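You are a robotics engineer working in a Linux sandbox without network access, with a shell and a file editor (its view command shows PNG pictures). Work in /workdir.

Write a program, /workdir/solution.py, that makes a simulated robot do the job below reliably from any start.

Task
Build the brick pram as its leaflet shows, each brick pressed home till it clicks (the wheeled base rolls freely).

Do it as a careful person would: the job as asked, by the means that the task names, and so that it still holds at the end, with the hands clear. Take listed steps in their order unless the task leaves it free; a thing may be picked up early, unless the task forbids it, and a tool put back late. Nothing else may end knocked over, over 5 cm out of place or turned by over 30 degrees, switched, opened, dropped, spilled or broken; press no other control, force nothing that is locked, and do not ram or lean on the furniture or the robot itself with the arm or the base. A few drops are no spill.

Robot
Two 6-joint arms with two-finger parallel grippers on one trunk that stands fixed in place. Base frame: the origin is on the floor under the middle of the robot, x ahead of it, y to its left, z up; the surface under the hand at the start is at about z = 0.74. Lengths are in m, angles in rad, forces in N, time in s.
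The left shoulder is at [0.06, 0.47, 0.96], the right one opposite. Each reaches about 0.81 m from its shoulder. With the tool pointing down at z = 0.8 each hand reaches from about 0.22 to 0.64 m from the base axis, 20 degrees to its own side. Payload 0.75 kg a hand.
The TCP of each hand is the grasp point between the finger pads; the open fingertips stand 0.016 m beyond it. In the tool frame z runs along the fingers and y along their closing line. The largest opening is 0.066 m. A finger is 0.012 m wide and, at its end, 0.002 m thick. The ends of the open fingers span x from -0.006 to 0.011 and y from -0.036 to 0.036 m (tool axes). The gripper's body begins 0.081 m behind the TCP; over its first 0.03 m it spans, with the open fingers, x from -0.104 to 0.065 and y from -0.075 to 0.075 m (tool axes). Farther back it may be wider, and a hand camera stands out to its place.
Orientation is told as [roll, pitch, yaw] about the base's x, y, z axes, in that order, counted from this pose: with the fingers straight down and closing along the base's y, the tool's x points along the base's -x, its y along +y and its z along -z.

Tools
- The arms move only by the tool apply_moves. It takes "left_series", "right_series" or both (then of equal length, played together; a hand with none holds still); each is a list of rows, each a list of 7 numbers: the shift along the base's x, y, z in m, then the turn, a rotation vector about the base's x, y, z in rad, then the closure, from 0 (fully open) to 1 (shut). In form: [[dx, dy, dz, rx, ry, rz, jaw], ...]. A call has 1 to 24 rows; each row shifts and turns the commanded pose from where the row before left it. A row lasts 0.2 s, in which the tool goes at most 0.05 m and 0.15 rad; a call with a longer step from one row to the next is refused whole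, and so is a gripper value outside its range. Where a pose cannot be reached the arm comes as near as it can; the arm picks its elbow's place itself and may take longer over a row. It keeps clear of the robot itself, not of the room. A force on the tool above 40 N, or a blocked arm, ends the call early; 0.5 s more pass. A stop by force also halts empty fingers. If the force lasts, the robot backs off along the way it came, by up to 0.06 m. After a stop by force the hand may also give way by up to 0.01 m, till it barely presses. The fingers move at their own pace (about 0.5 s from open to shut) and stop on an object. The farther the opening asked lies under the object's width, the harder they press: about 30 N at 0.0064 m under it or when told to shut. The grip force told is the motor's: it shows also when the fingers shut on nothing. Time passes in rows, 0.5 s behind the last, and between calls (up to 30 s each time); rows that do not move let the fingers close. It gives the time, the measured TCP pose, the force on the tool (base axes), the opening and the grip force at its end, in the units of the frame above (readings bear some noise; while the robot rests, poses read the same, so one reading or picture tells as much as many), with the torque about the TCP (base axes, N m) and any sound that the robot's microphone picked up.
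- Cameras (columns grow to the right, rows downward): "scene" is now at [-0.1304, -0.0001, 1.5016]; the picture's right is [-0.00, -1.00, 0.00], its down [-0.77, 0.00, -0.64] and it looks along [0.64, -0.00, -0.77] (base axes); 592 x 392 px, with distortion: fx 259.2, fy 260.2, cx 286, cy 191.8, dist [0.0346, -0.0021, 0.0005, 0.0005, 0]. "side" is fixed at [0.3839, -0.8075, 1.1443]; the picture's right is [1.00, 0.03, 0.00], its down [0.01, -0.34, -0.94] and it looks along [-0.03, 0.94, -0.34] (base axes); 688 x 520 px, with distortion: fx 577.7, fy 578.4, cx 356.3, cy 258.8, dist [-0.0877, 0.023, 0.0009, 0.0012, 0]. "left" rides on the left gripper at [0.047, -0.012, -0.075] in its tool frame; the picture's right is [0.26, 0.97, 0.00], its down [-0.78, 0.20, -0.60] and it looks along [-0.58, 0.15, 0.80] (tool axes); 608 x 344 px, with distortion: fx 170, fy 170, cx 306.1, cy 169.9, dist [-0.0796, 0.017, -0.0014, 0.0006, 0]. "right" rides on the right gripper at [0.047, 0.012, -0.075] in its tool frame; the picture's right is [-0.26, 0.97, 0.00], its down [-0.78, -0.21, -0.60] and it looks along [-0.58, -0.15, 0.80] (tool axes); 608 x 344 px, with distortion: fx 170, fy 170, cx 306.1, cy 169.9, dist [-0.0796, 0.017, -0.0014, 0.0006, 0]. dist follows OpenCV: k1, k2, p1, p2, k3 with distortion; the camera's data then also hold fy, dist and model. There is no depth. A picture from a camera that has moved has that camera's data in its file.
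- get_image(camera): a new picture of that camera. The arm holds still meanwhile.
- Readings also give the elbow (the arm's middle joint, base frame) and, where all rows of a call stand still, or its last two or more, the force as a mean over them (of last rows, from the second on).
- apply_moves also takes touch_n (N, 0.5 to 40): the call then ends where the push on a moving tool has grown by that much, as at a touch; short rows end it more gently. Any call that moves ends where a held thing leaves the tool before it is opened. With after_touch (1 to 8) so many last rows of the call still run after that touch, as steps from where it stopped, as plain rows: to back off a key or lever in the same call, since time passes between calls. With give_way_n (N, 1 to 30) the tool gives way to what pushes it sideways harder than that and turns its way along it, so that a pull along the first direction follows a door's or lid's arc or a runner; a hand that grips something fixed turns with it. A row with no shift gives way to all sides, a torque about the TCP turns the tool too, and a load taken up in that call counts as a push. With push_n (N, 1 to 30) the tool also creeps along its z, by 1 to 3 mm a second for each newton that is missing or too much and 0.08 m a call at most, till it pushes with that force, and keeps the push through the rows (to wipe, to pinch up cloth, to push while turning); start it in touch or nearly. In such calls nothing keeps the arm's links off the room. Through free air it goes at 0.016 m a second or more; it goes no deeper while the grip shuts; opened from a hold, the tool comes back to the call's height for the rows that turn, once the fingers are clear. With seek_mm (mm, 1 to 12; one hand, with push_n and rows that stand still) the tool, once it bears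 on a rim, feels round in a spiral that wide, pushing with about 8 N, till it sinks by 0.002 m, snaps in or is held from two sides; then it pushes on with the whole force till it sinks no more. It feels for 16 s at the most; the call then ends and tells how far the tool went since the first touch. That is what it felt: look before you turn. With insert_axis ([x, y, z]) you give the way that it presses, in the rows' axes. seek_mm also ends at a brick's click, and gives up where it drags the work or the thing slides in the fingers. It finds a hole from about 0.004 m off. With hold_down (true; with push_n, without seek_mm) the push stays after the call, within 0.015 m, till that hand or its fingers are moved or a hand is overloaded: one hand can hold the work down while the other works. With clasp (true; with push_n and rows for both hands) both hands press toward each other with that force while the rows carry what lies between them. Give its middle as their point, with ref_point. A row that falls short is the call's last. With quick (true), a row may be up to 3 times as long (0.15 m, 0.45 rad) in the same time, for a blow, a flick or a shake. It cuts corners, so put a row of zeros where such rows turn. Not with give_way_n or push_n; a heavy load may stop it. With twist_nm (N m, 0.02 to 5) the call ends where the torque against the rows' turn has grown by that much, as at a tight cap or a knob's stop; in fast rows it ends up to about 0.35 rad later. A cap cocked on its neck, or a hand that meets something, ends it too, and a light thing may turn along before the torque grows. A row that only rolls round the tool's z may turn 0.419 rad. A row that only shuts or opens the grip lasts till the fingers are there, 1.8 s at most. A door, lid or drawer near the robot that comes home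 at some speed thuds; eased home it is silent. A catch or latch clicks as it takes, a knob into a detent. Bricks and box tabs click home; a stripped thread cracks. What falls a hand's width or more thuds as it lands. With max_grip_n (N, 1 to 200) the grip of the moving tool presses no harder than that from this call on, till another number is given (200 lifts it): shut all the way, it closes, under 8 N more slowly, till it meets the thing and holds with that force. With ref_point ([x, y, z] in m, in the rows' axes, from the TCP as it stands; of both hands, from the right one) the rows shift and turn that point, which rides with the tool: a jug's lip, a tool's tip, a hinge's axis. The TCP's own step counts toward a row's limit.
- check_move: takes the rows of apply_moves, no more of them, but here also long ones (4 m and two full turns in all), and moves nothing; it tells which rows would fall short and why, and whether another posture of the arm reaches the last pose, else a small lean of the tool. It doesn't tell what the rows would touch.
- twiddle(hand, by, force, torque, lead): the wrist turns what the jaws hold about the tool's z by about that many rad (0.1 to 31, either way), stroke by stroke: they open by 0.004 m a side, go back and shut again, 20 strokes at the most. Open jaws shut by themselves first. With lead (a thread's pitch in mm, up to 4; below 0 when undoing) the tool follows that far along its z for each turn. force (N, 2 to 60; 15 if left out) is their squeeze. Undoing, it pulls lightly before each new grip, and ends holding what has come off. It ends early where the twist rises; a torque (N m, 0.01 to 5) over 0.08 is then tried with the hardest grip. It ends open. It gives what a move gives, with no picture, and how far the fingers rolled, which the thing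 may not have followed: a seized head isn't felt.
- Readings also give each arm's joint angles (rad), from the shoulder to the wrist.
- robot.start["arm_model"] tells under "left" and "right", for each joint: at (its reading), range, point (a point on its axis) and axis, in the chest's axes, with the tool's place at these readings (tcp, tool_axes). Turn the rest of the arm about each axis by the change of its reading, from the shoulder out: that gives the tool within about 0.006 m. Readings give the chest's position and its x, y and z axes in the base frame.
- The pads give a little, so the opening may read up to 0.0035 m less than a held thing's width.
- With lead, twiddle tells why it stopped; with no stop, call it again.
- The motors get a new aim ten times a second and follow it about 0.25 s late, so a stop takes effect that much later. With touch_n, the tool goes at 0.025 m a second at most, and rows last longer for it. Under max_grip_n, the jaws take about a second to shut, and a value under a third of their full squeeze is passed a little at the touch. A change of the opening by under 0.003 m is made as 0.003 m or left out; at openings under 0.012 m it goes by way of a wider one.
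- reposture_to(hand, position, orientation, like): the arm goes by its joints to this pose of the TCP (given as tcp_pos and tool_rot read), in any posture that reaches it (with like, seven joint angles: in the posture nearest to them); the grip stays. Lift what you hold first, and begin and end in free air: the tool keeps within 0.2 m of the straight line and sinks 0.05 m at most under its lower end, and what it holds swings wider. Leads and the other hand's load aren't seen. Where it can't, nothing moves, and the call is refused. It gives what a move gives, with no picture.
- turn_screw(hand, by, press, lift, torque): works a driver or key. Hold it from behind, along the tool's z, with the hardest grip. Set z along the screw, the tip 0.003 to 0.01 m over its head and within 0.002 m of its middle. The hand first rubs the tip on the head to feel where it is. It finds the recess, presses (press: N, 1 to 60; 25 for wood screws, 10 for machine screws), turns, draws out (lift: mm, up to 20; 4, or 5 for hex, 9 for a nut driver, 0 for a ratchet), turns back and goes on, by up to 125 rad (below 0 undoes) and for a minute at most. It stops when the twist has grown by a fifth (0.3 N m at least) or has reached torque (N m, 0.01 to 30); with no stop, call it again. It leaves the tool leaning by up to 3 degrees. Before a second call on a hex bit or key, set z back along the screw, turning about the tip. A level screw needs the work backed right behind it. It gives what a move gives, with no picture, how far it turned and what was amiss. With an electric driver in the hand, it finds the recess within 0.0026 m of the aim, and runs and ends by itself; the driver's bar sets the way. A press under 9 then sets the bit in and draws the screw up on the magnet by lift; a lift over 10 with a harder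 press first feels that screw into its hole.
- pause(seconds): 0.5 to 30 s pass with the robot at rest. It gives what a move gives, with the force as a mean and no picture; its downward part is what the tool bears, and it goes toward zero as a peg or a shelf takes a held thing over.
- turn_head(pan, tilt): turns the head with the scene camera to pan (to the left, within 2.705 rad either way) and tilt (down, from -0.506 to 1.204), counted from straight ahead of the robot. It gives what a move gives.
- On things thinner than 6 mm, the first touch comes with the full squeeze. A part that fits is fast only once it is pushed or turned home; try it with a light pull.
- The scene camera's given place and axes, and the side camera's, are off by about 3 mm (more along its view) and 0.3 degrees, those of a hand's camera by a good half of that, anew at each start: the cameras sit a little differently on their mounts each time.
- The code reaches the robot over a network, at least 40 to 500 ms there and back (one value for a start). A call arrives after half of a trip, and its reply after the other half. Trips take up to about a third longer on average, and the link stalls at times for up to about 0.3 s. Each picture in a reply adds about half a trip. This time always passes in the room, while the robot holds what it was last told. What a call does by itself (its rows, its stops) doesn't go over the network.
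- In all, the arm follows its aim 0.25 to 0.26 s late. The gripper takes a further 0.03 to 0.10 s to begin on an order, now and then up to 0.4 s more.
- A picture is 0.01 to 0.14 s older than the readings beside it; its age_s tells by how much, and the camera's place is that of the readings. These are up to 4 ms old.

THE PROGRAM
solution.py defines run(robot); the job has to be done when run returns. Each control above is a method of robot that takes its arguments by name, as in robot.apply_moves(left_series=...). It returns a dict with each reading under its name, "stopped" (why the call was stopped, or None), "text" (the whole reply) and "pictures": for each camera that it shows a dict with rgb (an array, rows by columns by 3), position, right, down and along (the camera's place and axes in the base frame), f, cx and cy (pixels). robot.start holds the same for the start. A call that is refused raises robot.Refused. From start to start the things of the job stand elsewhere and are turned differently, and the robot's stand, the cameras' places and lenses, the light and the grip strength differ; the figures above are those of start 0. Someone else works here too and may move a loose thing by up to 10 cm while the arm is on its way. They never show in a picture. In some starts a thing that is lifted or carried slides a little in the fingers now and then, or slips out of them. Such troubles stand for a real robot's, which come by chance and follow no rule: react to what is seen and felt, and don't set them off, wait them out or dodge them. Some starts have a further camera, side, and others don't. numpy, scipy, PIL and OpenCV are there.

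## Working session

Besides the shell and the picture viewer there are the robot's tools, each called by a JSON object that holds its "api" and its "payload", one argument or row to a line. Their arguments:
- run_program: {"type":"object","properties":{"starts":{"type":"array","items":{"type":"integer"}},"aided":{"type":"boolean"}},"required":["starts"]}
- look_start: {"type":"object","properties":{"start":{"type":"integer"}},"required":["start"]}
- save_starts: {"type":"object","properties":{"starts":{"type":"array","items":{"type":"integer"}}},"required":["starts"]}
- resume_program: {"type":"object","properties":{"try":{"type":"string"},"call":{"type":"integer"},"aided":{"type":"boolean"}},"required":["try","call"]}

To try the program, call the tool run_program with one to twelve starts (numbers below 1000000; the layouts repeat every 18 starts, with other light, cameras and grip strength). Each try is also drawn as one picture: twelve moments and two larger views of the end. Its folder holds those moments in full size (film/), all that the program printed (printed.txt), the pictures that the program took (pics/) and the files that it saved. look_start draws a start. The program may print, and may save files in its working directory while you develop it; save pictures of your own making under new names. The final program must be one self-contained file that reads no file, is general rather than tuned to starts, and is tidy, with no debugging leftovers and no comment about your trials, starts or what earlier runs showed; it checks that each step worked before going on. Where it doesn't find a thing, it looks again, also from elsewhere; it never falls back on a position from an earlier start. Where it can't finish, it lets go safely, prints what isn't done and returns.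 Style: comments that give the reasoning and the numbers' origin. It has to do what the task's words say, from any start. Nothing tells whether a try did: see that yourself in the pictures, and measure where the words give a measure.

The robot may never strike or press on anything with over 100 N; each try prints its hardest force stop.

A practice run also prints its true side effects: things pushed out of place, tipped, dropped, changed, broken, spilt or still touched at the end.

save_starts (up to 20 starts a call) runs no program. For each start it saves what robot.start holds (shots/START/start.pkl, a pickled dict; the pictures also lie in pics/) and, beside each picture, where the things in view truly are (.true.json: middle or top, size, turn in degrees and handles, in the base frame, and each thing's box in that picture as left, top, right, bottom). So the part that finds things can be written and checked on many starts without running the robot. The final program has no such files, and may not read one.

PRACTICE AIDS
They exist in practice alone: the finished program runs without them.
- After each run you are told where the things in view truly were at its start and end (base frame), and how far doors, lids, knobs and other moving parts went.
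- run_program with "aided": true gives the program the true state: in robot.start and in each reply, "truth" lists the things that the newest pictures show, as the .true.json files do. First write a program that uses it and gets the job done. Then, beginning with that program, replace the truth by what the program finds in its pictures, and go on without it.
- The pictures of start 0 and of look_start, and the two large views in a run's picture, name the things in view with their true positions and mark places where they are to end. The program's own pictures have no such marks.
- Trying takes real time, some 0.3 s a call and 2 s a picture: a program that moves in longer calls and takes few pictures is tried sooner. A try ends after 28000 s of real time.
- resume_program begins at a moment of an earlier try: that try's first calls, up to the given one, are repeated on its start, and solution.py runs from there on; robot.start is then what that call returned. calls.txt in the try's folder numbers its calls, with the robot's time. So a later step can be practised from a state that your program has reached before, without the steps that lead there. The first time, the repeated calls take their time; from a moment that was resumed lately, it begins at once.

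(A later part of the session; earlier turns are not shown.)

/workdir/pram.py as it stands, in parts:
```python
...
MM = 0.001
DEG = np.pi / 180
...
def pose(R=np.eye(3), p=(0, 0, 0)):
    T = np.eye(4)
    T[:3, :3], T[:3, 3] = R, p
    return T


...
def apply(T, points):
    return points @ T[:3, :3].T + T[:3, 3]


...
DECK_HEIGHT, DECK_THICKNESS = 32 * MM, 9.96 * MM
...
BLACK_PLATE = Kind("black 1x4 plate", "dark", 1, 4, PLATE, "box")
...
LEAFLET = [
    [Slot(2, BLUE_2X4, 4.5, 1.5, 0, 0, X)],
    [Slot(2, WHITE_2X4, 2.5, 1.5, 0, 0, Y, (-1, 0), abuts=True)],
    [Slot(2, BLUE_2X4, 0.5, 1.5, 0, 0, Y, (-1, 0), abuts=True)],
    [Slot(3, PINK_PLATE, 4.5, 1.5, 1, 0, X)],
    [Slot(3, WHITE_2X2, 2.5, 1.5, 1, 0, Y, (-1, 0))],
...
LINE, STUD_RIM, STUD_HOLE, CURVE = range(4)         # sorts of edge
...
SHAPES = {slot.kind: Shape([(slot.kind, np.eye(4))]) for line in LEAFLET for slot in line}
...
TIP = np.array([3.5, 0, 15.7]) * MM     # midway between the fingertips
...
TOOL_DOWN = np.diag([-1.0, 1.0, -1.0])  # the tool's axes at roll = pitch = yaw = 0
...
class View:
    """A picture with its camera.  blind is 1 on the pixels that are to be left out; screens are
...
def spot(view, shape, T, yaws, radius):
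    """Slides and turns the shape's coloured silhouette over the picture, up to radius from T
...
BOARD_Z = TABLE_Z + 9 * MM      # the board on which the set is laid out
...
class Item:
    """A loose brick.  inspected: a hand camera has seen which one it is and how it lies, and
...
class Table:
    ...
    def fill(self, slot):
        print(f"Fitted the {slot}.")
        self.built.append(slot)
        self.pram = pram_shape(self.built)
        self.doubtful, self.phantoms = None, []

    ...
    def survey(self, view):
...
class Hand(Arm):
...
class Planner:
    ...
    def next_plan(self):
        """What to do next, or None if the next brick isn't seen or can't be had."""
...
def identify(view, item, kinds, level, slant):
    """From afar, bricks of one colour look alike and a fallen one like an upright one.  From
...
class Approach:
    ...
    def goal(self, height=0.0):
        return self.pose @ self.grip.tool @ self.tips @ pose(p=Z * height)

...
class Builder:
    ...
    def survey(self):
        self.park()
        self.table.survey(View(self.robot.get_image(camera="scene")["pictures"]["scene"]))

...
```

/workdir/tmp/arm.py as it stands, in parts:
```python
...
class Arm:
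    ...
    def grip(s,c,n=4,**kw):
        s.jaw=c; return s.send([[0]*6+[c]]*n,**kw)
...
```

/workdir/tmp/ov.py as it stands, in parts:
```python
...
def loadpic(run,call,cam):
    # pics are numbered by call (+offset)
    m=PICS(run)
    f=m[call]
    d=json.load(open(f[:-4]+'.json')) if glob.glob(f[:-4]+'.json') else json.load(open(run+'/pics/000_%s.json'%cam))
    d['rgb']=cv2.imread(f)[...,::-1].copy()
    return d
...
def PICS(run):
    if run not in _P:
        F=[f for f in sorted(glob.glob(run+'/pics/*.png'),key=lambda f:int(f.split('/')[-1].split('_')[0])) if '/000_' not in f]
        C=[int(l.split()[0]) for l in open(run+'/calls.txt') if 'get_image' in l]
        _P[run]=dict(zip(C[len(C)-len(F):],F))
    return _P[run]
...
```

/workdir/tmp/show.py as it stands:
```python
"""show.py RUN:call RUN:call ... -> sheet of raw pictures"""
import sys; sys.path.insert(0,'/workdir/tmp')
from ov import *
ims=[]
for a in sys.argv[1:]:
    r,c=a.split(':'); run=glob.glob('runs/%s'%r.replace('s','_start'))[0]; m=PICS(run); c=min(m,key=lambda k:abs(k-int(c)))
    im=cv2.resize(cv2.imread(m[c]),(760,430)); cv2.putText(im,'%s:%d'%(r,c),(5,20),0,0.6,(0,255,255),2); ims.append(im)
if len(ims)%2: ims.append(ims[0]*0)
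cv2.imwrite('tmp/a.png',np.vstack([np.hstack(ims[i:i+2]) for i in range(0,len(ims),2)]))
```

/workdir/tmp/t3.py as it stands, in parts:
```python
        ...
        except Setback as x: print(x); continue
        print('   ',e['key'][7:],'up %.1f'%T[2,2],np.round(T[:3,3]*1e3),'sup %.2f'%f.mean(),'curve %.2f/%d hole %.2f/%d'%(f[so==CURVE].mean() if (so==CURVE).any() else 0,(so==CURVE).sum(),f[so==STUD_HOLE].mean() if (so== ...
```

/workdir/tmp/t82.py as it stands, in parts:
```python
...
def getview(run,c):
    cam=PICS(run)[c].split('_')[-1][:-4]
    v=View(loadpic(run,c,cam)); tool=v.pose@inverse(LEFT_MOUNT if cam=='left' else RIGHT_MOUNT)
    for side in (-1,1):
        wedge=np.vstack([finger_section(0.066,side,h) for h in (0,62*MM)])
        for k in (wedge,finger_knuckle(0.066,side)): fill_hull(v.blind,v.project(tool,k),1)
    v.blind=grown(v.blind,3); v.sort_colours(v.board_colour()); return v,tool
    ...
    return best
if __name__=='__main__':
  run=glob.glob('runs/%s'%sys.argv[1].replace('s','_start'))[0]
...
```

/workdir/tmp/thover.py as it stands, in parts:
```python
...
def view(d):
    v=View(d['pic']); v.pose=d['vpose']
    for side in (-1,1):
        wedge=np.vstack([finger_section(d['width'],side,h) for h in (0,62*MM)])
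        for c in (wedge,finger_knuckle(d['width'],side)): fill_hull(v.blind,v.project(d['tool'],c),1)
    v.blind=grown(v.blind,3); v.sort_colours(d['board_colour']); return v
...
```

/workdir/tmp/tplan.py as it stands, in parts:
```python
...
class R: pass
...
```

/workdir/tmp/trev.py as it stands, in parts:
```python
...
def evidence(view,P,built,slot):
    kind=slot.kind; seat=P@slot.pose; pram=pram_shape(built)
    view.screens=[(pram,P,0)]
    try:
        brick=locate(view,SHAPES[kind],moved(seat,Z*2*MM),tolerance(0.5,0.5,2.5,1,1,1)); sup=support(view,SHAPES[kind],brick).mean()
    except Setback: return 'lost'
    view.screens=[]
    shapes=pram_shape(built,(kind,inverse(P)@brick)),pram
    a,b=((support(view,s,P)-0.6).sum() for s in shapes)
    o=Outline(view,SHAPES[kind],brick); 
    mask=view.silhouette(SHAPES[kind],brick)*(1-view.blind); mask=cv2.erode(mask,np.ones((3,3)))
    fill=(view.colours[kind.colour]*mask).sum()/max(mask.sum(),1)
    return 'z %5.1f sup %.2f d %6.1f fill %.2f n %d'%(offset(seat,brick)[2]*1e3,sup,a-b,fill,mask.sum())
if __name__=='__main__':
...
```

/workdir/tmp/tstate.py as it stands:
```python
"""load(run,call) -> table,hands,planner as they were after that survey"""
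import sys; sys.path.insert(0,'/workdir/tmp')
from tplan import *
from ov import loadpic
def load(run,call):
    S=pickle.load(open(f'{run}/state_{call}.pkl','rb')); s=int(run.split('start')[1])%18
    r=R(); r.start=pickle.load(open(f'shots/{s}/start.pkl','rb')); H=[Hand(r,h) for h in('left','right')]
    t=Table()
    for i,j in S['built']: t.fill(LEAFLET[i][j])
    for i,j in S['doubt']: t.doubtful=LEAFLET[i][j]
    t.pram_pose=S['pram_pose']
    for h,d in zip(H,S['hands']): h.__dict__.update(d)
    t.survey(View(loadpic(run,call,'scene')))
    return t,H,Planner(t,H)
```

```bash
cd /workdir; cat > tmp/seg.sh <<'E'
awk -v a=${2:-0} '$1>=a && /get_image|reposture/ {printf "%s%s ", $1, ($4=="reposture_to"?"P\n":"")}' runs/$1/calls.txt
E
sh tmp/seg.sh 046_start80 1000; echo; sh tmp/seg.sh 046_start85 840; echo;  sh tmp/seg.sh 046_start89 560 | head -8; grep -v ^Fitted runs/046_start89/printed.txt
```

```text
1001P
 1002 1004 1006 1012P
 1013 1015 1017 1019P
 1021 1023 1025P
 1028 1030 1033 1035 1037 1039 1052P
 1053 1055 1057 1058 1064P
 1065 1067 1073P
 1074 1076 1082P
 1083 1086 1088 1090 1092 1094 1107P
 1108 1110 1112 1115 1120 1125 1130 1135 1141P
 1142 1145 1146 1147 1154P
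 1155 1158 1160 1163 1168 1173 1178 1181 1183 1185 1187 1191 1195 1197 1201 1205 1207 1214 1216 1217 1223P
 1224 1226 1228 1231 1233 1249 1251P
 
841 843 847 851 854 856 858 860 862 868P
 869 871 874 876 891 893P
 894 896 902P
 903 906 908 914P
 915 919 921 924 927 929 931 934 936 938 941 946 948 950 951 957P
 958 961 963 966 981 983P
 
560 562 564 566 573P
 574 576 578 581 584 586 588 590 594 596 598 600 604 606 612 614 616 618 620 622 624 630P
 631 633 635 638 642 644 646 649 652 654 656 658 663 665 667 677 679 681 683 685 687 694P
 695 698 700 703 706 709 712 714 716 719 722 725 727 729 731 733 735 737 743P
 744 748 751 753 765 768P
 769 771 773 781P
 782 785 787 790 793 795 797 799 804 808 813 815 817 820 825 827 832 834 836 838 840 842 848P
 849 851 853 856 864 867P
Setback at the yellow round of step 8: the right arm was stopped: stopped in row 7 (right hand): the force on the tool passed its limit at 56 N (the readings are from after the stop); the commanded pose is now the measured one.
The pram is built.
```

```bash
cd /workdir; rm -f tmp/a.png; python3 tmp/show.py 046s80:1002 046s80:1004 046s80:1006 046s80:1015 046s80:1023 046s80:1030 046s80:1039 046s80:1053; cp tmp/a.png tmp/b.png; python3 tmp/show.py 046s80:1055 046s80:1067 046s80:1076 046s80:1086 046s80:1094 046s80:1112 046s80:1135 046s80:1146
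```

```text
(no output)
```

View /workdir/tmp/b.png

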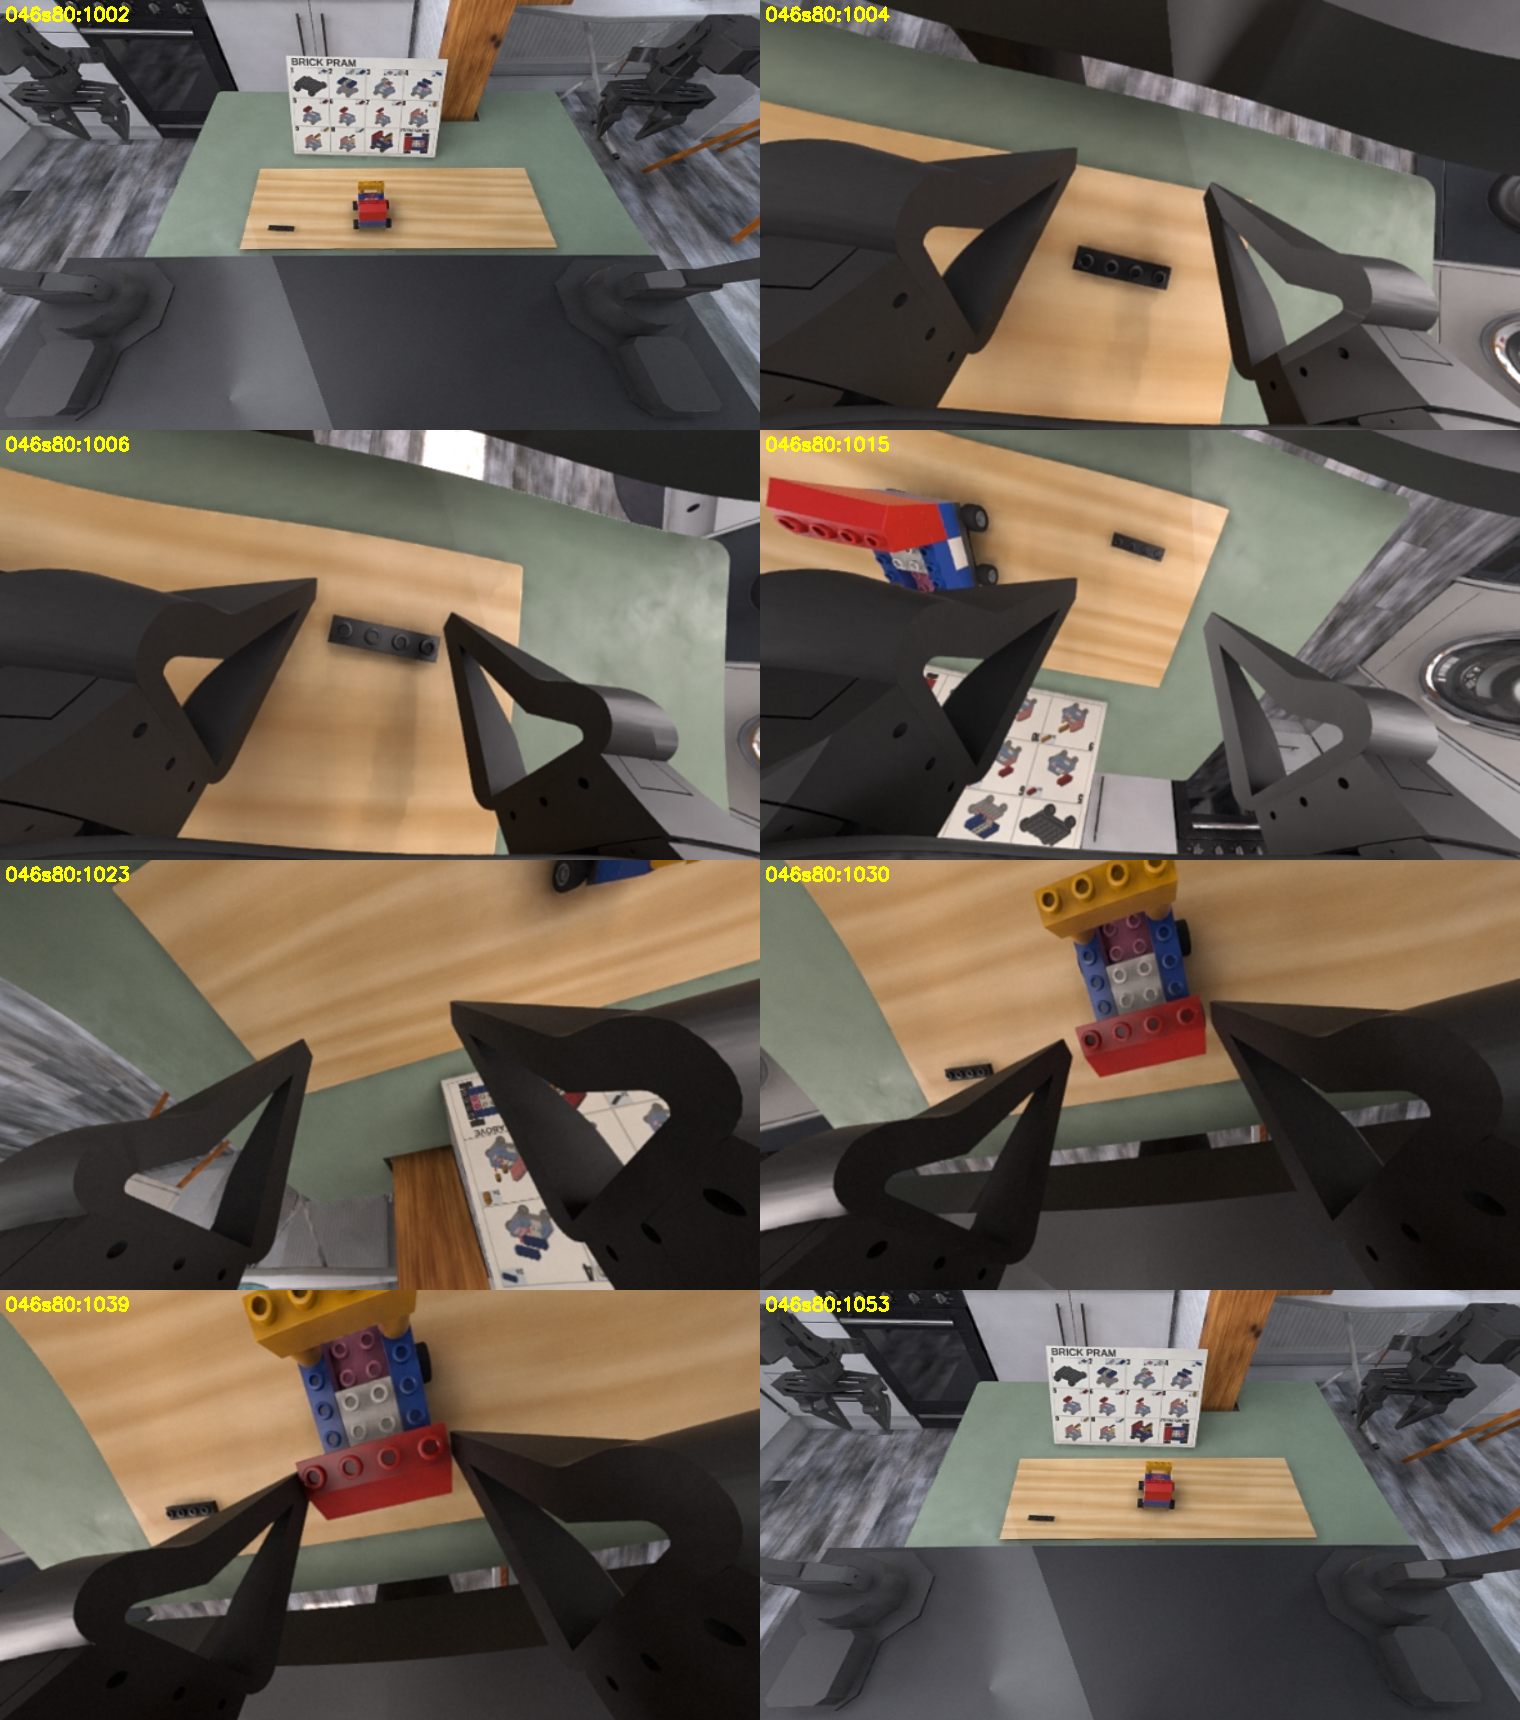

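View /workdir/tmp/a.png

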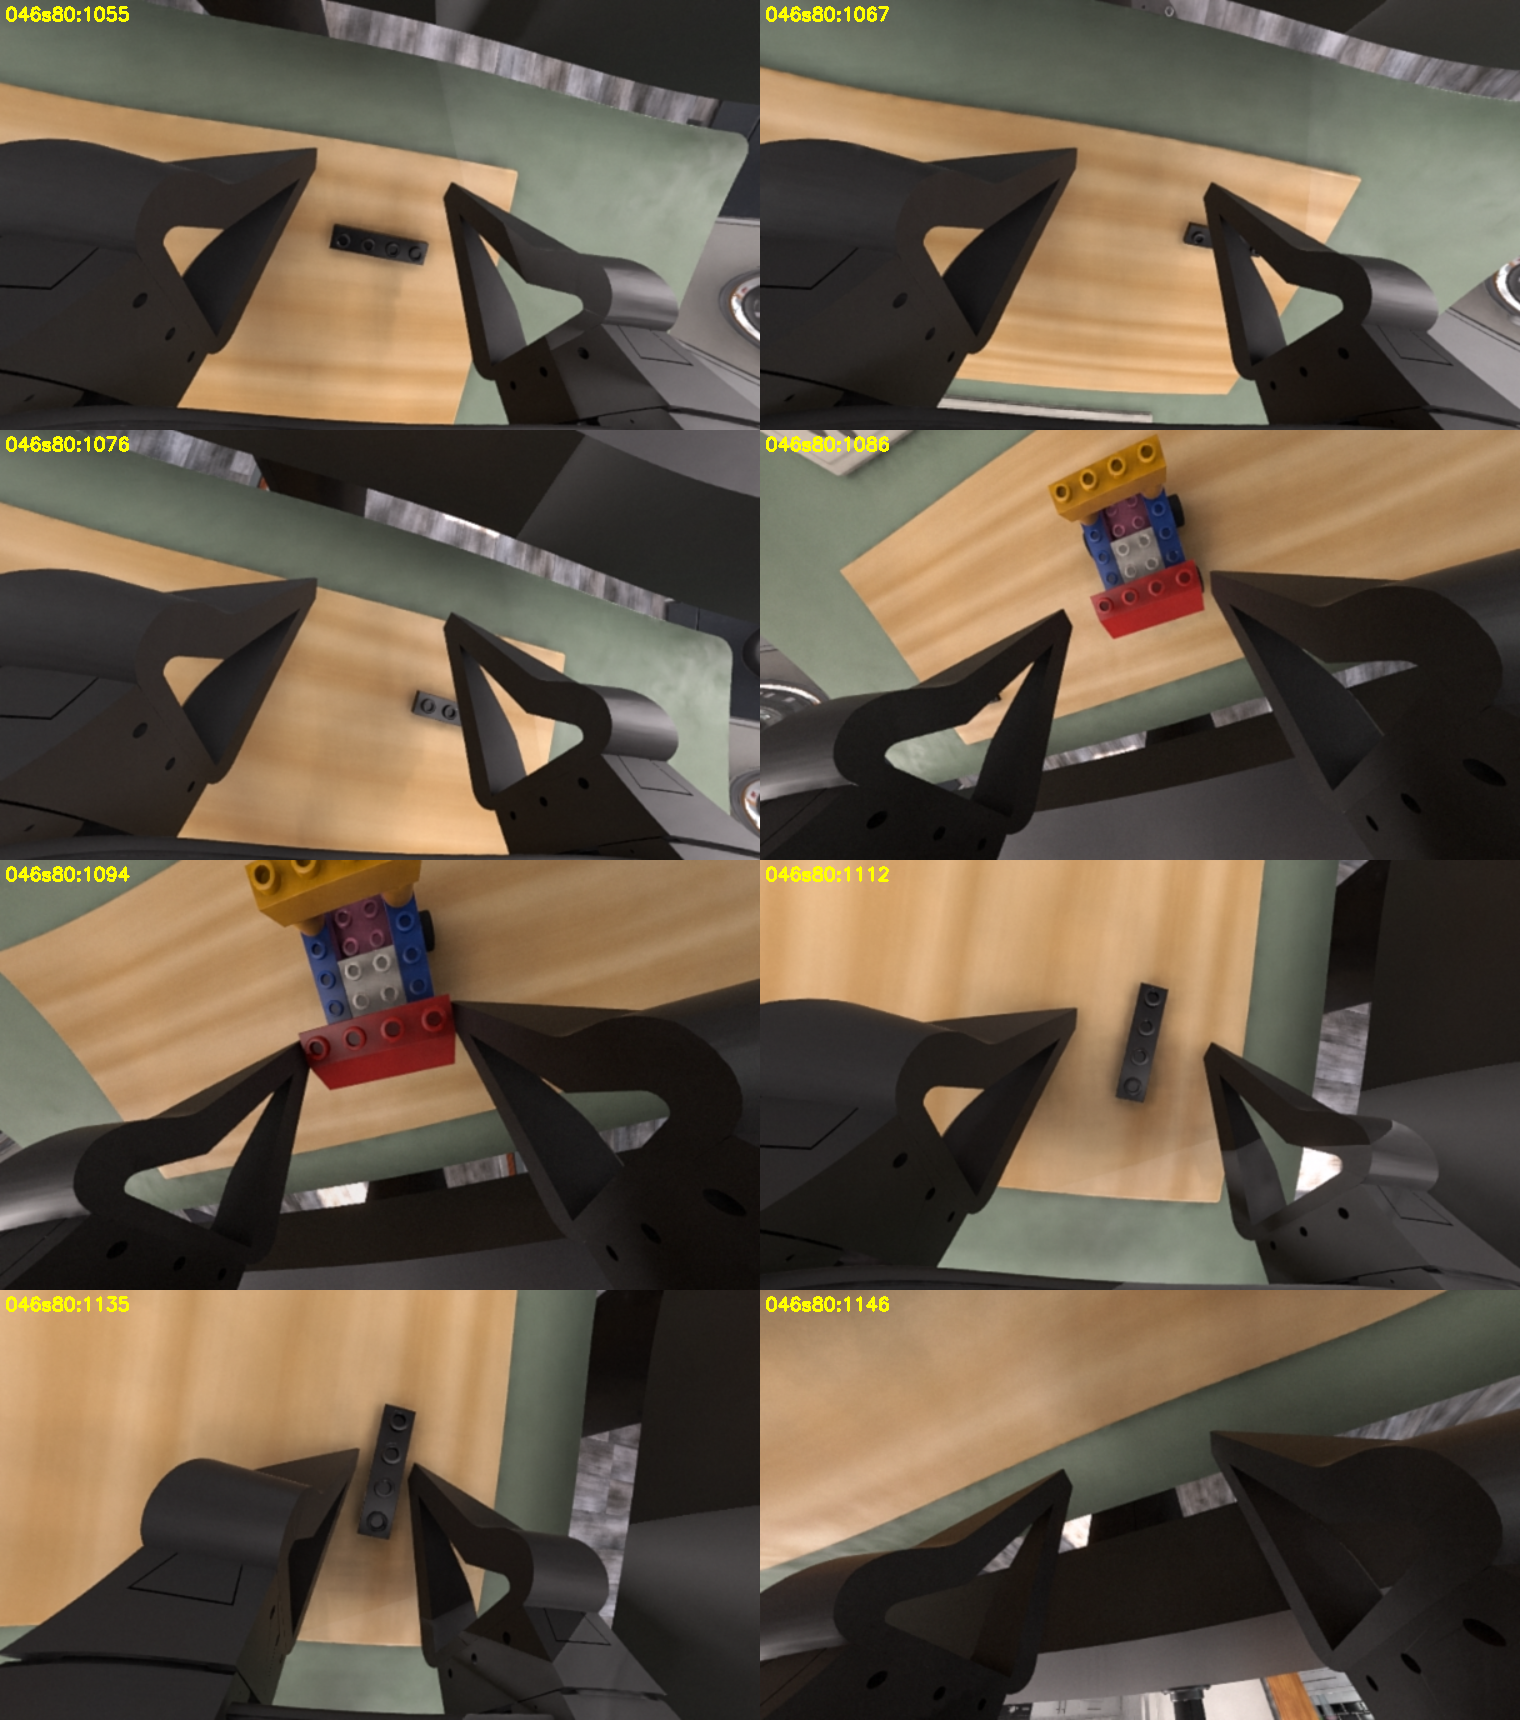

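```bash
cd /workdir; cat > tmp/tid2.py <<'E'
import sys,time; sys.path.insert(0,'/workdir/tmp')
from t82 import *
import pram
def first_looks(run):
    """first hand picture after the scene pictures"""
    m=PICS(run); cs=sorted(m); return [b for a,b in zip(cs,cs[1:]) if 'scene' in m[a] and 'scene' not in m[b]]
def test(run,c,kind=BLACK_PLATE,dz=0,verbose=True):
    v,tool=getview(run,c); p=apply(tool,TIP)
    g=spot(v,SHAPES[kind],pose(p=(p[0],p[1],BOARD_Z+dz)),np.arange(0,180,10)*DEG,0.04)
    it=Item(kind,g.pose); log=[]
    s0=pram.support
    def sup(view,shape,T,*a):
        r=s0(view,shape,T,*a)
        if not a: log.append((T,r))
        return r
    c0=pram.count_studs
    def cs(view,shape,T):
        T=c0(view,shape,T)
        try:
            f=s0(view,shape,T); h=s0(view,shape,T,[STUD_HOLE]); col=spot(view,shape,T,[0],MM)
            if verbose: print('    up',T[2,:3].round(2),'z %.1f'%((apply(T,Z*kind.height/2)[2]-BOARD_Z)/MM),'n',len(f),'mean %.2f sum %.1f'%(f.mean(),(f-0.6).sum()),'holes %d %.2f'%(len(h),h.mean() if len(h) else -1),'col %.0f %.2f'%(col.score,col.fill))
        except Setback: pass
        return T
    pram.count_studs=cs
    fit=identify(v,it,[kind],BOARD_Z+dz,4*DEG); pram.count_studs=c0
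    print(run,c,'fill %.2f'%g.fill,'->',fit and fit[1][2,:3].round(2),flush=True)
if __name__=='__main__':
    np.set_printoptions(precision=2)
    for a in sys.argv[1:]:
        r,c=a.split(':'); test(glob.glob('runs/%s'%r.replace('s','_start'))[0],int(c))
E
python3 tmp/tid2.py 046s80:1004 046s80:1006 046s80:1055 046s85:896 046s80:1110
```

```text
    up [-0.01  0.    1.  ] z 0.4 n 92 mean 1.00 sum 36.8 holes 40 1.00 col 1500 0.95
    up [ 0.  0. -1.] z 2.8 n 56 mean 1.00 sum 22.4 holes 0 -1.00 col 1525 0.94
    up [ 0.01 -0.01  1.  ] z 4.3 n 67 mean 0.32 sum -18.6 holes 30 0.23 col -291 -0.21
runs/046_start80 1004 fill -0.21 -> [-0.01  0.    1.  ]
    up [0.02 0.01 1.  ] z 0.3 n 103 mean 0.88 sum 29.1 holes 40 0.70 col 1764 0.90
    up [-0.    0.01 -1.  ] z 1.9 n 66 mean 1.00 sum 26.4 holes 0 -1.00 col 1780 0.90
    up [0.02 0.01 1.  ] z 0.4 n 103 mean 0.88 sum 29.2 holes 40 0.70 col 1762 0.90
runs/046_start80 1006 fill 0.82 -> [0.02 0.01 1.  ]
    up [-0.01  0.01  1.  ] z -0.1 n 94 mean 0.78 sum 17.2 holes 40 0.50 col 1507 0.97
    up [ 0.    0.01 -1.  ] z 2.6 n 59 mean 0.99 sum 23.3 holes 0 -1.00 col 1504 0.93
    up [-0.01  0.01  1.  ] z -0.1 n 94 mean 0.78 sum 17.3 holes 40 0.50 col 1508 0.97
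runs/046_start80 1055 fill 0.32 -> [-0.01  0.01  1.  ]
    up [-0.05  0.    1.  ] z 2.1 n 99 mean 0.64 sum 3.5 holes 40 0.27 col 1697 0.93
    up [-0.  0. -1.] z 5.1 n 62 mean 1.00 sum 24.8 holes 0 -1.00 col 1820 0.94
    up [-0.05  0.    1.  ] z 2.1 n 99 mean 0.64 sum 3.5 holes 40 0.27 col 1697 0.93
runs/046_start85 896 fill 0.92 -> [-0.  0. -1.]
    up [ 0.02 -0.01  1.  ] z 0.7 n 92 mean 0.98 sum 34.7 holes 40 0.95 col 1282 0.89
    up [-0.02  0.    1.  ] z 0.7 n 92 mean 0.97 sum 34.2 holes 40 0.94 col 1285 0.89
    up [-0. -0. -1.] z 3.0 n 56 mean 1.00 sum 22.4 holes 0 -1.00 col 1309 0.88
    up [ 0.02 -0.01  1.  ] z 0.8 n 92 mean 0.98 sum 35.1 holes 40 0.96 col 1283 0.89
runs/046_start80 1110 fill 0.75 -> [ 0.02 -0.01  1.  ]
```

```bash
cd /workdir; python3 - <<'E'
import sys; sys.path.insert(0,'/workdir/tmp')
from ov import *
ims=[]
for r,c in (('85',896),('85',906),('85',908),('85',919),('80',1055),('80',1058)):
    m=PICS('runs/046_start'+r); im=cv2.imread(m[c])[130:250,240:400]
    im=cv2.resize(im,None,fx=4,fy=4,interpolation=cv2.INTER_CUBIC); im=np.uint8(255*(im/255.)**0.6); cv2.putText(im,'%s:%d'%(r,c),(5,20),0,0.6,(0,255,255),2); ims.append(im)
cv2.imwrite('tmp/a.png',np.vstack([np.hstack(ims[i:i+3]) for i in range(0,len(ims),3)]))
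E
```

```text
(no output)
```

View /workdir/tmp/a.png

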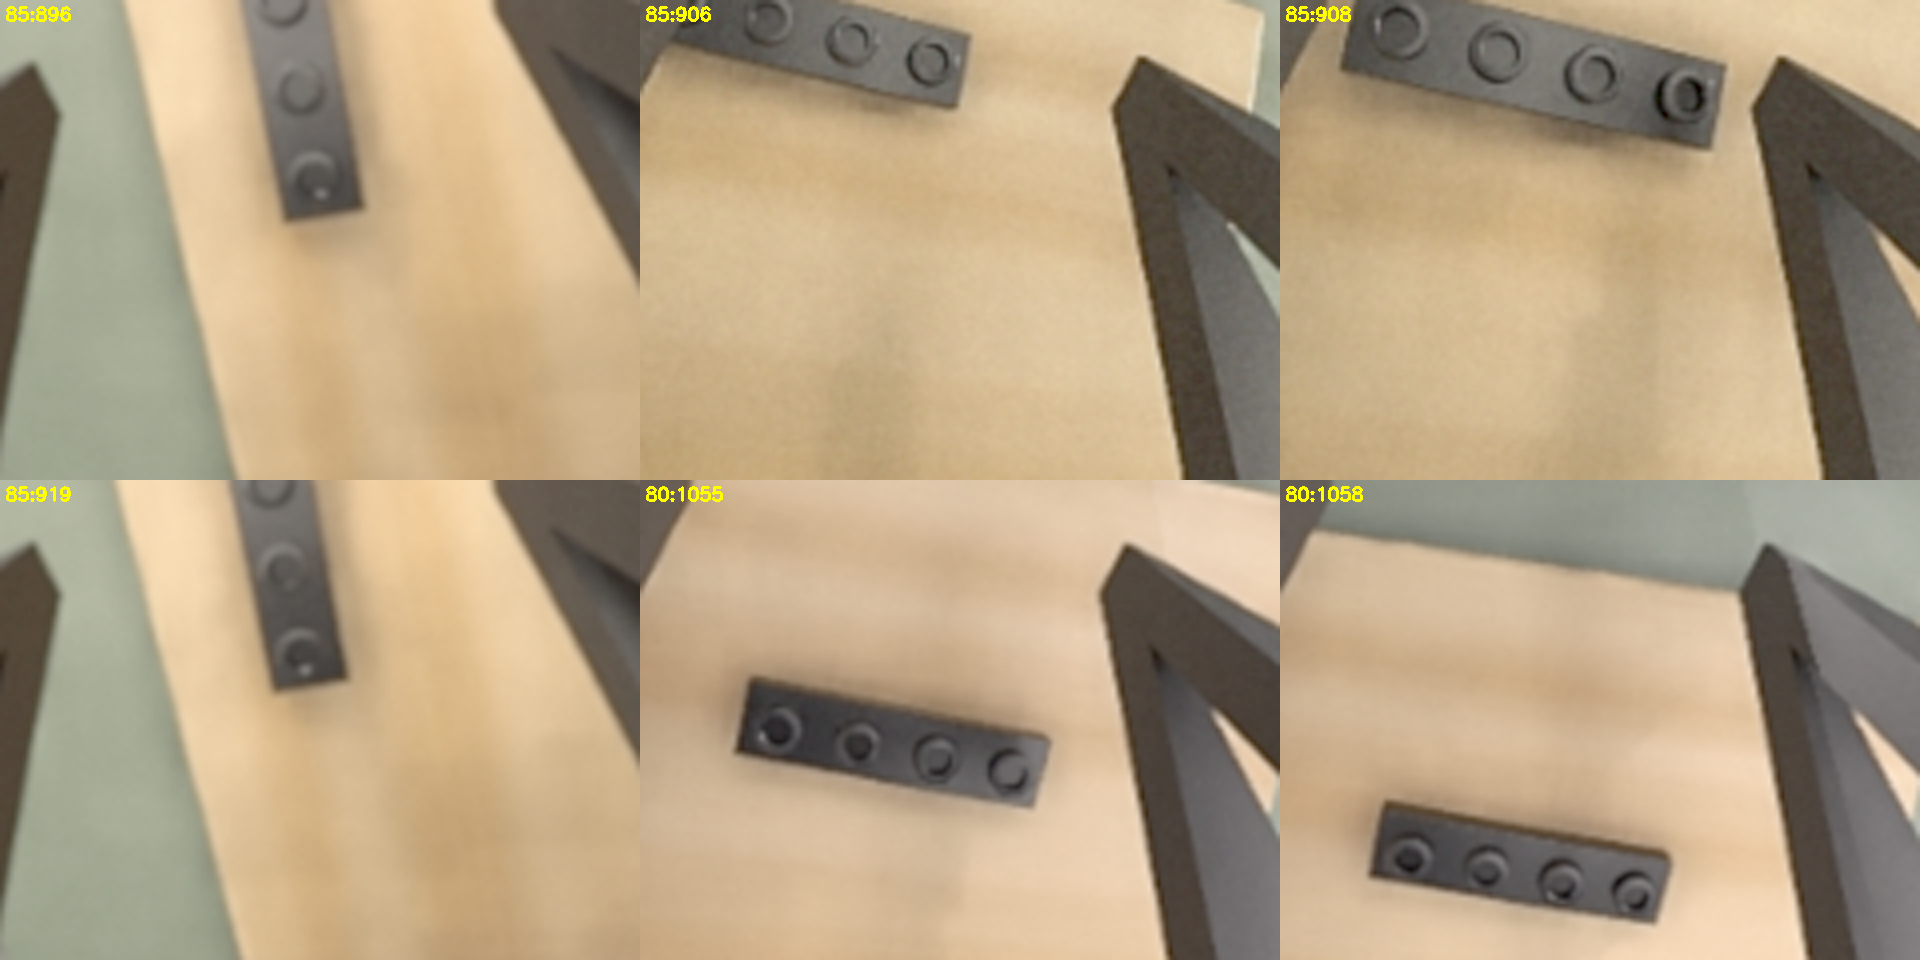

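```bash
cd /workdir; sh tmp/seg.sh 046_start80 940 | head -4; python3 - <<'E'
import sys; sys.path.insert(0,'/workdir/tmp')
from t82 import *
run='runs/046_start80'; m=PICS(run)
np.set_printoptions(precision=1,suppress=True)
for c in sorted(m):
    if 985<c<1115 and 'left' in m[c]:
        v,tool=getview(run,c); print(c,apply(tool,TIP)/MM,Rotation.from_matrix(tool[:3,:3]@TOOL_DOWN).as_euler('xyz',degrees=True))
E
```

```text
940 942 961 963P
 964 967 969 972 974 976 990P
 991 993 995 1001P
 1002 1004 1006 1012P
993 [255.3 204.  783.7] [-0.9 20.6 -3.4]
995 [226.4 204.9 783.4] [-0.8 20.6 -3.6]
1004 [250.  206.3 794.8] [-0.6 40.9 -0.6]
1006 [287.7 202.  773.2] [-1.  39.1 -4.2]
1015 [293.  211.3 929.7] [-0.7  0.5  0. ]
1017 [413.5 209.5 930.9] [-0.7  0.4 -0. ]
1055 [258.6 200.3 783.6] [-0.9 28.1 -3.5]
1057 [231.9 198.3 784.3] [-1.  28.  -3.4]
1058 [231.3 198.8 784.2] [-0.9 28.  -3.3]
1067 [255.6 134.3 784.9] [-0.8 12.3 -3.3]
1076 [252.2 135.9 792.7] [-0.3 40.6  2.9]
1110 [325.9 187.5 793.5] [ 0.4 35.9 87.1]
1112 [303.3 205.9 766.3] [-1.1 35.5 86.8]
```

```bash
cd /workdir; cat > tmp/t80.py <<'E'
import sys,time; sys.path.insert(0,'/workdir/tmp')
from tstate import *
import pram; pram.print=lambda *a:None; from builtins import print
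np.set_printoptions(precision=3,suppress=True)
run='runs/046_start80'
r=R(); r.start=pickle.load(open('shots/8/start.pkl','rb')); H=[Hand(r,h) for h in('left','right')]
t=Table()
for s in [s for l in LEAFLET for s in l][:13]: t.fill(s)
t.pram_pose=pose(p=(0.37,0.03,BOARD_Z+DECK_HEIGHT)); P=Planner(t,H)
for c in (964,991,1002,1013,1053,1065,1108):
    t.survey(View(loadpic(run,c,'scene'))); t0=time.time(); p=P.next_plan()
    print(c,t.board.min(0),t.pram_pose[:3,3],[(i.kind.name,i.pose[:3,3],round(np.degrees(np.arctan2(i.pose[1,0],i.pose[0,0])))) for i in t.items],p and (p.hand.side,p.item is t.pram,p.slot is not None,round(p.grip.tilt/DEG),p.grip.width,p.goal[:2,3]),'%.0fs'%(time.time()-t0),flush=True)
E
python3 tmp/t80.py;  rm -f tmp/a.png; python3 tmp/show.py 046s80:991 046s80:993 046s80:995 046s80:964
```

```text
964 [ 0.234 -0.454] [ 0.343 -0.012  0.781] [('black 1x4 plate', array([0.232, 0.227, 0.74 ]), -3)] ('left', False, False, 20, np.float64(0.06348), array([0.279, 0.231])) 0s
991 [ 0.234 -0.454] [ 0.343 -0.012  0.781] [('black 1x4 plate', array([0.232, 0.229, 0.74 ]), -3)] ('left', False, False, 20, np.float64(0.06348), array([0.279, 0.231])) 0s
1002 [ 0.234 -0.454] [ 0.343 -0.012  0.781] [('black 1x4 plate', array([0.232, 0.222, 0.74 ]), -3)] ('left', False, False, 20, np.float64(0.06348), array([0.279, 0.231])) 0s
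1013 [ 0.234 -0.454] [ 0.343 -0.012  0.781] [('black 1x4 plate', array([ 0.23 , -0.081,  0.74 ]), 0)] None 14s
1053 [ 0.234 -0.454] [ 0.374 -0.076  0.781] [('black 1x4 plate', array([0.232, 0.228, 0.74 ]), -3)] ('left', False, False, 20, np.float64(0.06348), array([0.279, 0.231])) 0s
1065 [ 0.234 -0.454] [ 0.378 -0.077  0.781] [('black 1x4 plate', array([0.232, 0.23 , 0.74 ]), 3)] ('left', False, False, 20, np.float64(0.06348), array([0.279, 0.231])) 0s
1108 [ 0.234 -0.454] [ 0.378 -0.001  0.781] [('black 1x4 plate', array([0.232, 0.223, 0.74 ]), -3)] ('left', False, False, 20, np.float64(0.06348), array([0.279, 0.231])) 0s
```

View /workdir/tmp/a.png

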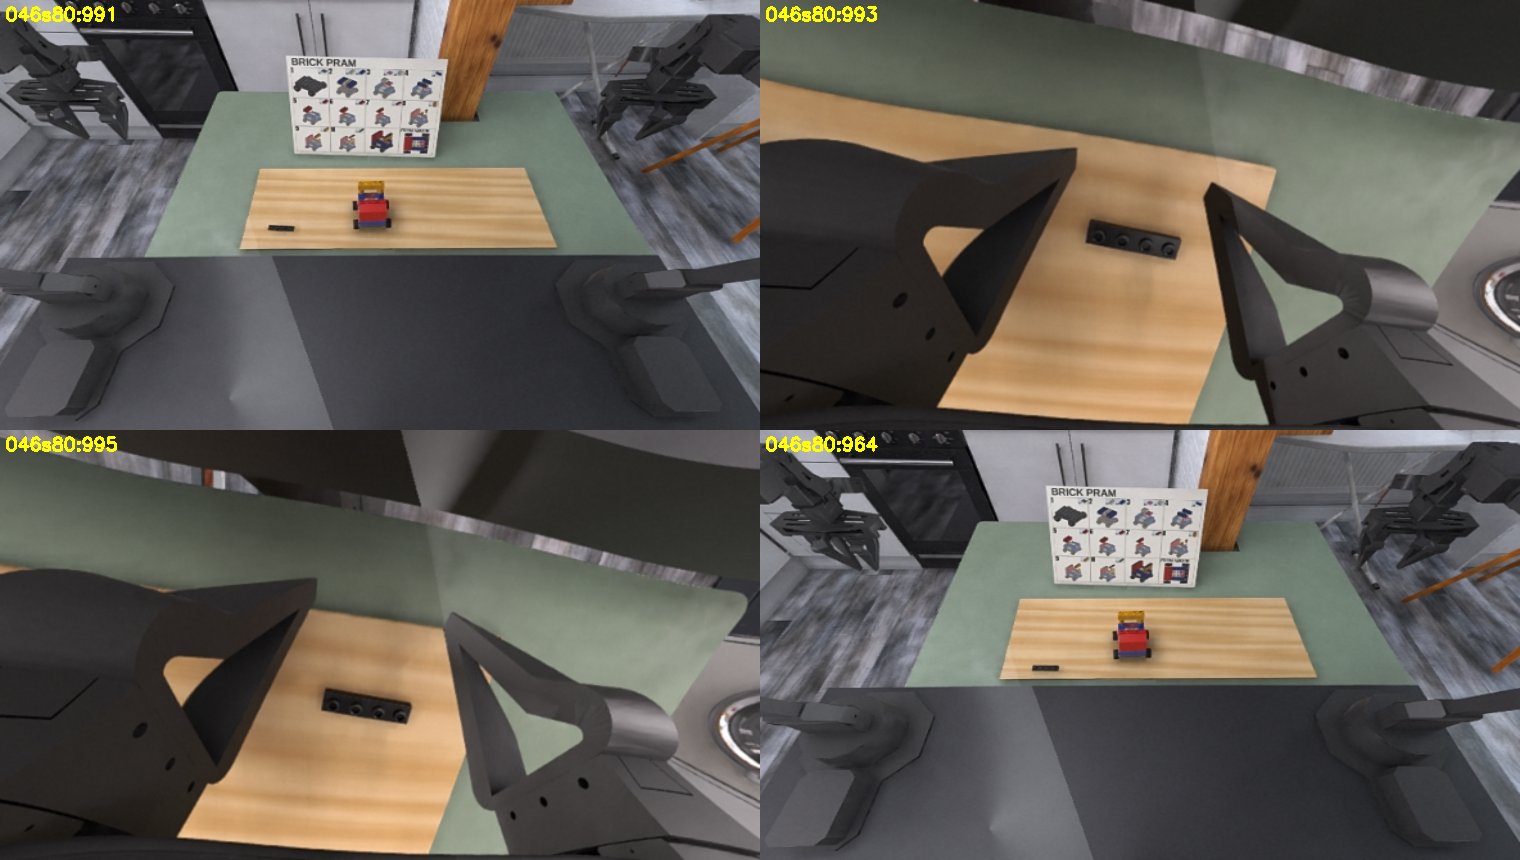

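```bash
cd /workdir; cat > tmp/tdark.py <<'E'
import sys,time; sys.path.insert(0,'/workdir/tmp')
from tstate import *
from ov import PICS
import pram; pram.print=lambda *a:None; from builtins import print
np.set_printoptions(precision=3,suppress=True)
ims=[]
for a in sys.argv[1:]:
    r,c=a.split(':'); run=glob.glob('runs/%s'%r.replace('s','_start'))[0]
    t=Table()
    for s in [s for l in LEAFLET for s in l][:13]: t.fill(s)
    t.pram_pose=pose(p=(0.37,0.03,BOARD_Z+DECK_HEIGHT)); v=View(loadpic(run,int(c),'scene'))
    f0=Table._patch_fits; dark={}
    def pf(self,view,pixel,kinds):
        dark.setdefault(0,view.colours['dark'].copy()); f=f0(self,view,pixel,kinds); print('  ',[(s.pose[:3,3],round(s.score),round(s.fill,2)) for s in f.values()]); return f
    Table._patch_fits=pf; t.survey(v); Table._patch_fits=f0
    print(a,[i.pose[:3,3] for i in t.items])
    box=np.s_[140:250,170:450]
    ims.append(cv2.resize(np.hstack([v.image[box][...,::-1],np.repeat(dark[0][box][...,None],3,2)*255]).astype(np.uint8),None,fx=3.4,fy=3.4,interpolation=cv2.INTER_NEAREST))
cv2.imwrite('tmp/a.png',np.vstack(ims))
E
python3 tmp/tdark.py 046s80:991 046s80:1013 046s85:894
```

```text
Traceback (most recent call last):
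  File "/workdir/tmp/tdark.py", line 8, in <module>
    r,c=a.split(':'); run=glob.glob('runs/%s'%r.replace('s','_start'))[0]
                          ^^^^
NameError: name 'glob' is not defined. Did you forget to import 'glob'?
```

View /workdir/tmp/a.png

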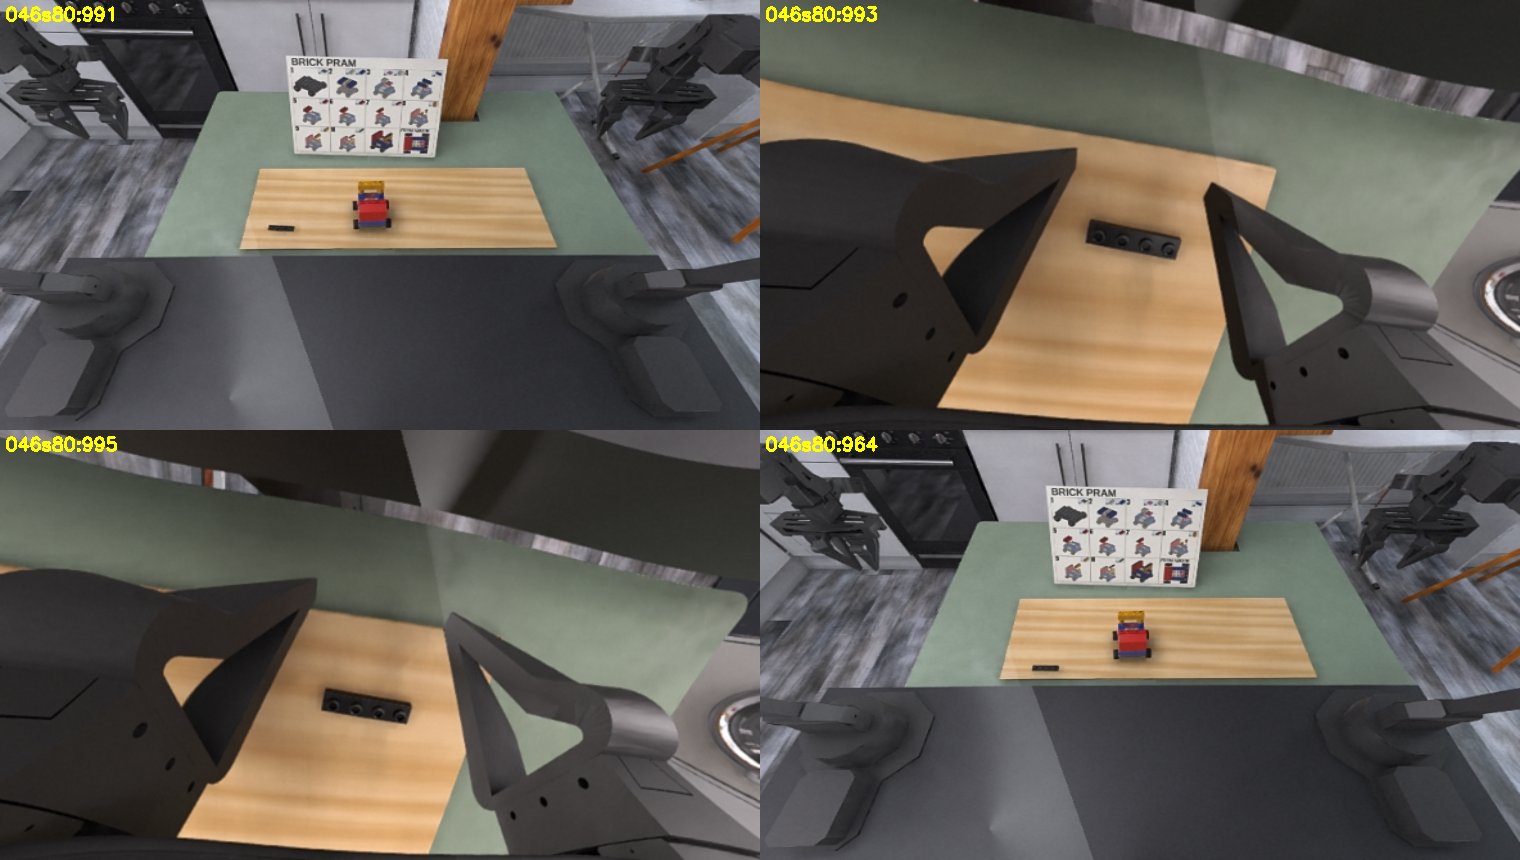

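```bash
cd /workdir; sed -i 's/^import sys,time;/import sys,time,glob;/' tmp/tdark.py; rm -f tmp/a.png; python3 tmp/tdark.py 046s80:991 046s80:1013 046s85:894
```

```text
   [(array([ 0.23 , -0.075,  0.74 ]), 51, np.float32(0.43))]
   [(array([ 0.235, -0.299,  0.74 ]), 11, np.float32(0.09))]
   [(array([0.232, 0.153, 0.74 ]), 31, np.float32(0.25))]
   [(array([ 0.234, -0.184,  0.74 ]), 29, np.float32(0.24))]
   [(array([0.232, 0.007, 0.74 ]), 2, np.float32(0.02))]
   [(array([ 0.233, -0.374,  0.74 ]), 12, np.float32(0.09))]
   [(array([0.232, 0.229, 0.74 ]), 57, np.float32(0.45))]
046s80:991 [array([0.232, 0.229, 0.74 ])]
   [(array([ 0.23 , -0.081,  0.74 ]), 66, np.float32(0.54))]
   [(array([ 0.235, -0.303,  0.74 ]), 21, np.float32(0.17))]
   [(array([0.232, 0.154, 0.74 ]), 26, np.float32(0.21))]
   [(array([ 0.234, -0.184,  0.74 ]), 31, np.float32(0.26))]
   [(array([0.232, 0.003, 0.74 ]), 14, np.float32(0.12))]
   [(array([ 0.236, -0.378,  0.74 ]), 16, np.float32(0.12))]
   [(array([0.232, 0.229, 0.74 ]), 57, np.float32(0.45))]
046s80:1013 [array([ 0.23 , -0.081,  0.74 ])]
   [(array([0.325, 0.146, 0.749]), 68, np.float32(0.56))]
   [(array([ 0.286, -0.336,  0.74 ]), -64, np.float32(-0.48))]
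   [(array([ 0.285, -0.206,  0.74 ]), -70, np.float32(-0.54))]
   [(array([ 0.284, -0.015,  0.74 ]), -66, np.float32(-0.55))]
   [(array([ 0.406, -0.11 ,  0.749]), -71, np.float32(-0.79))]
   [(array([ 0.287, -0.245,  0.74 ]), -75, np.float32(-0.6))]
   [(array([ 0.289, -0.243,  0.74 ]), -87, np.float32(-0.7))]
046s85:894 [array([0.325, 0.146, 0.749])]
```

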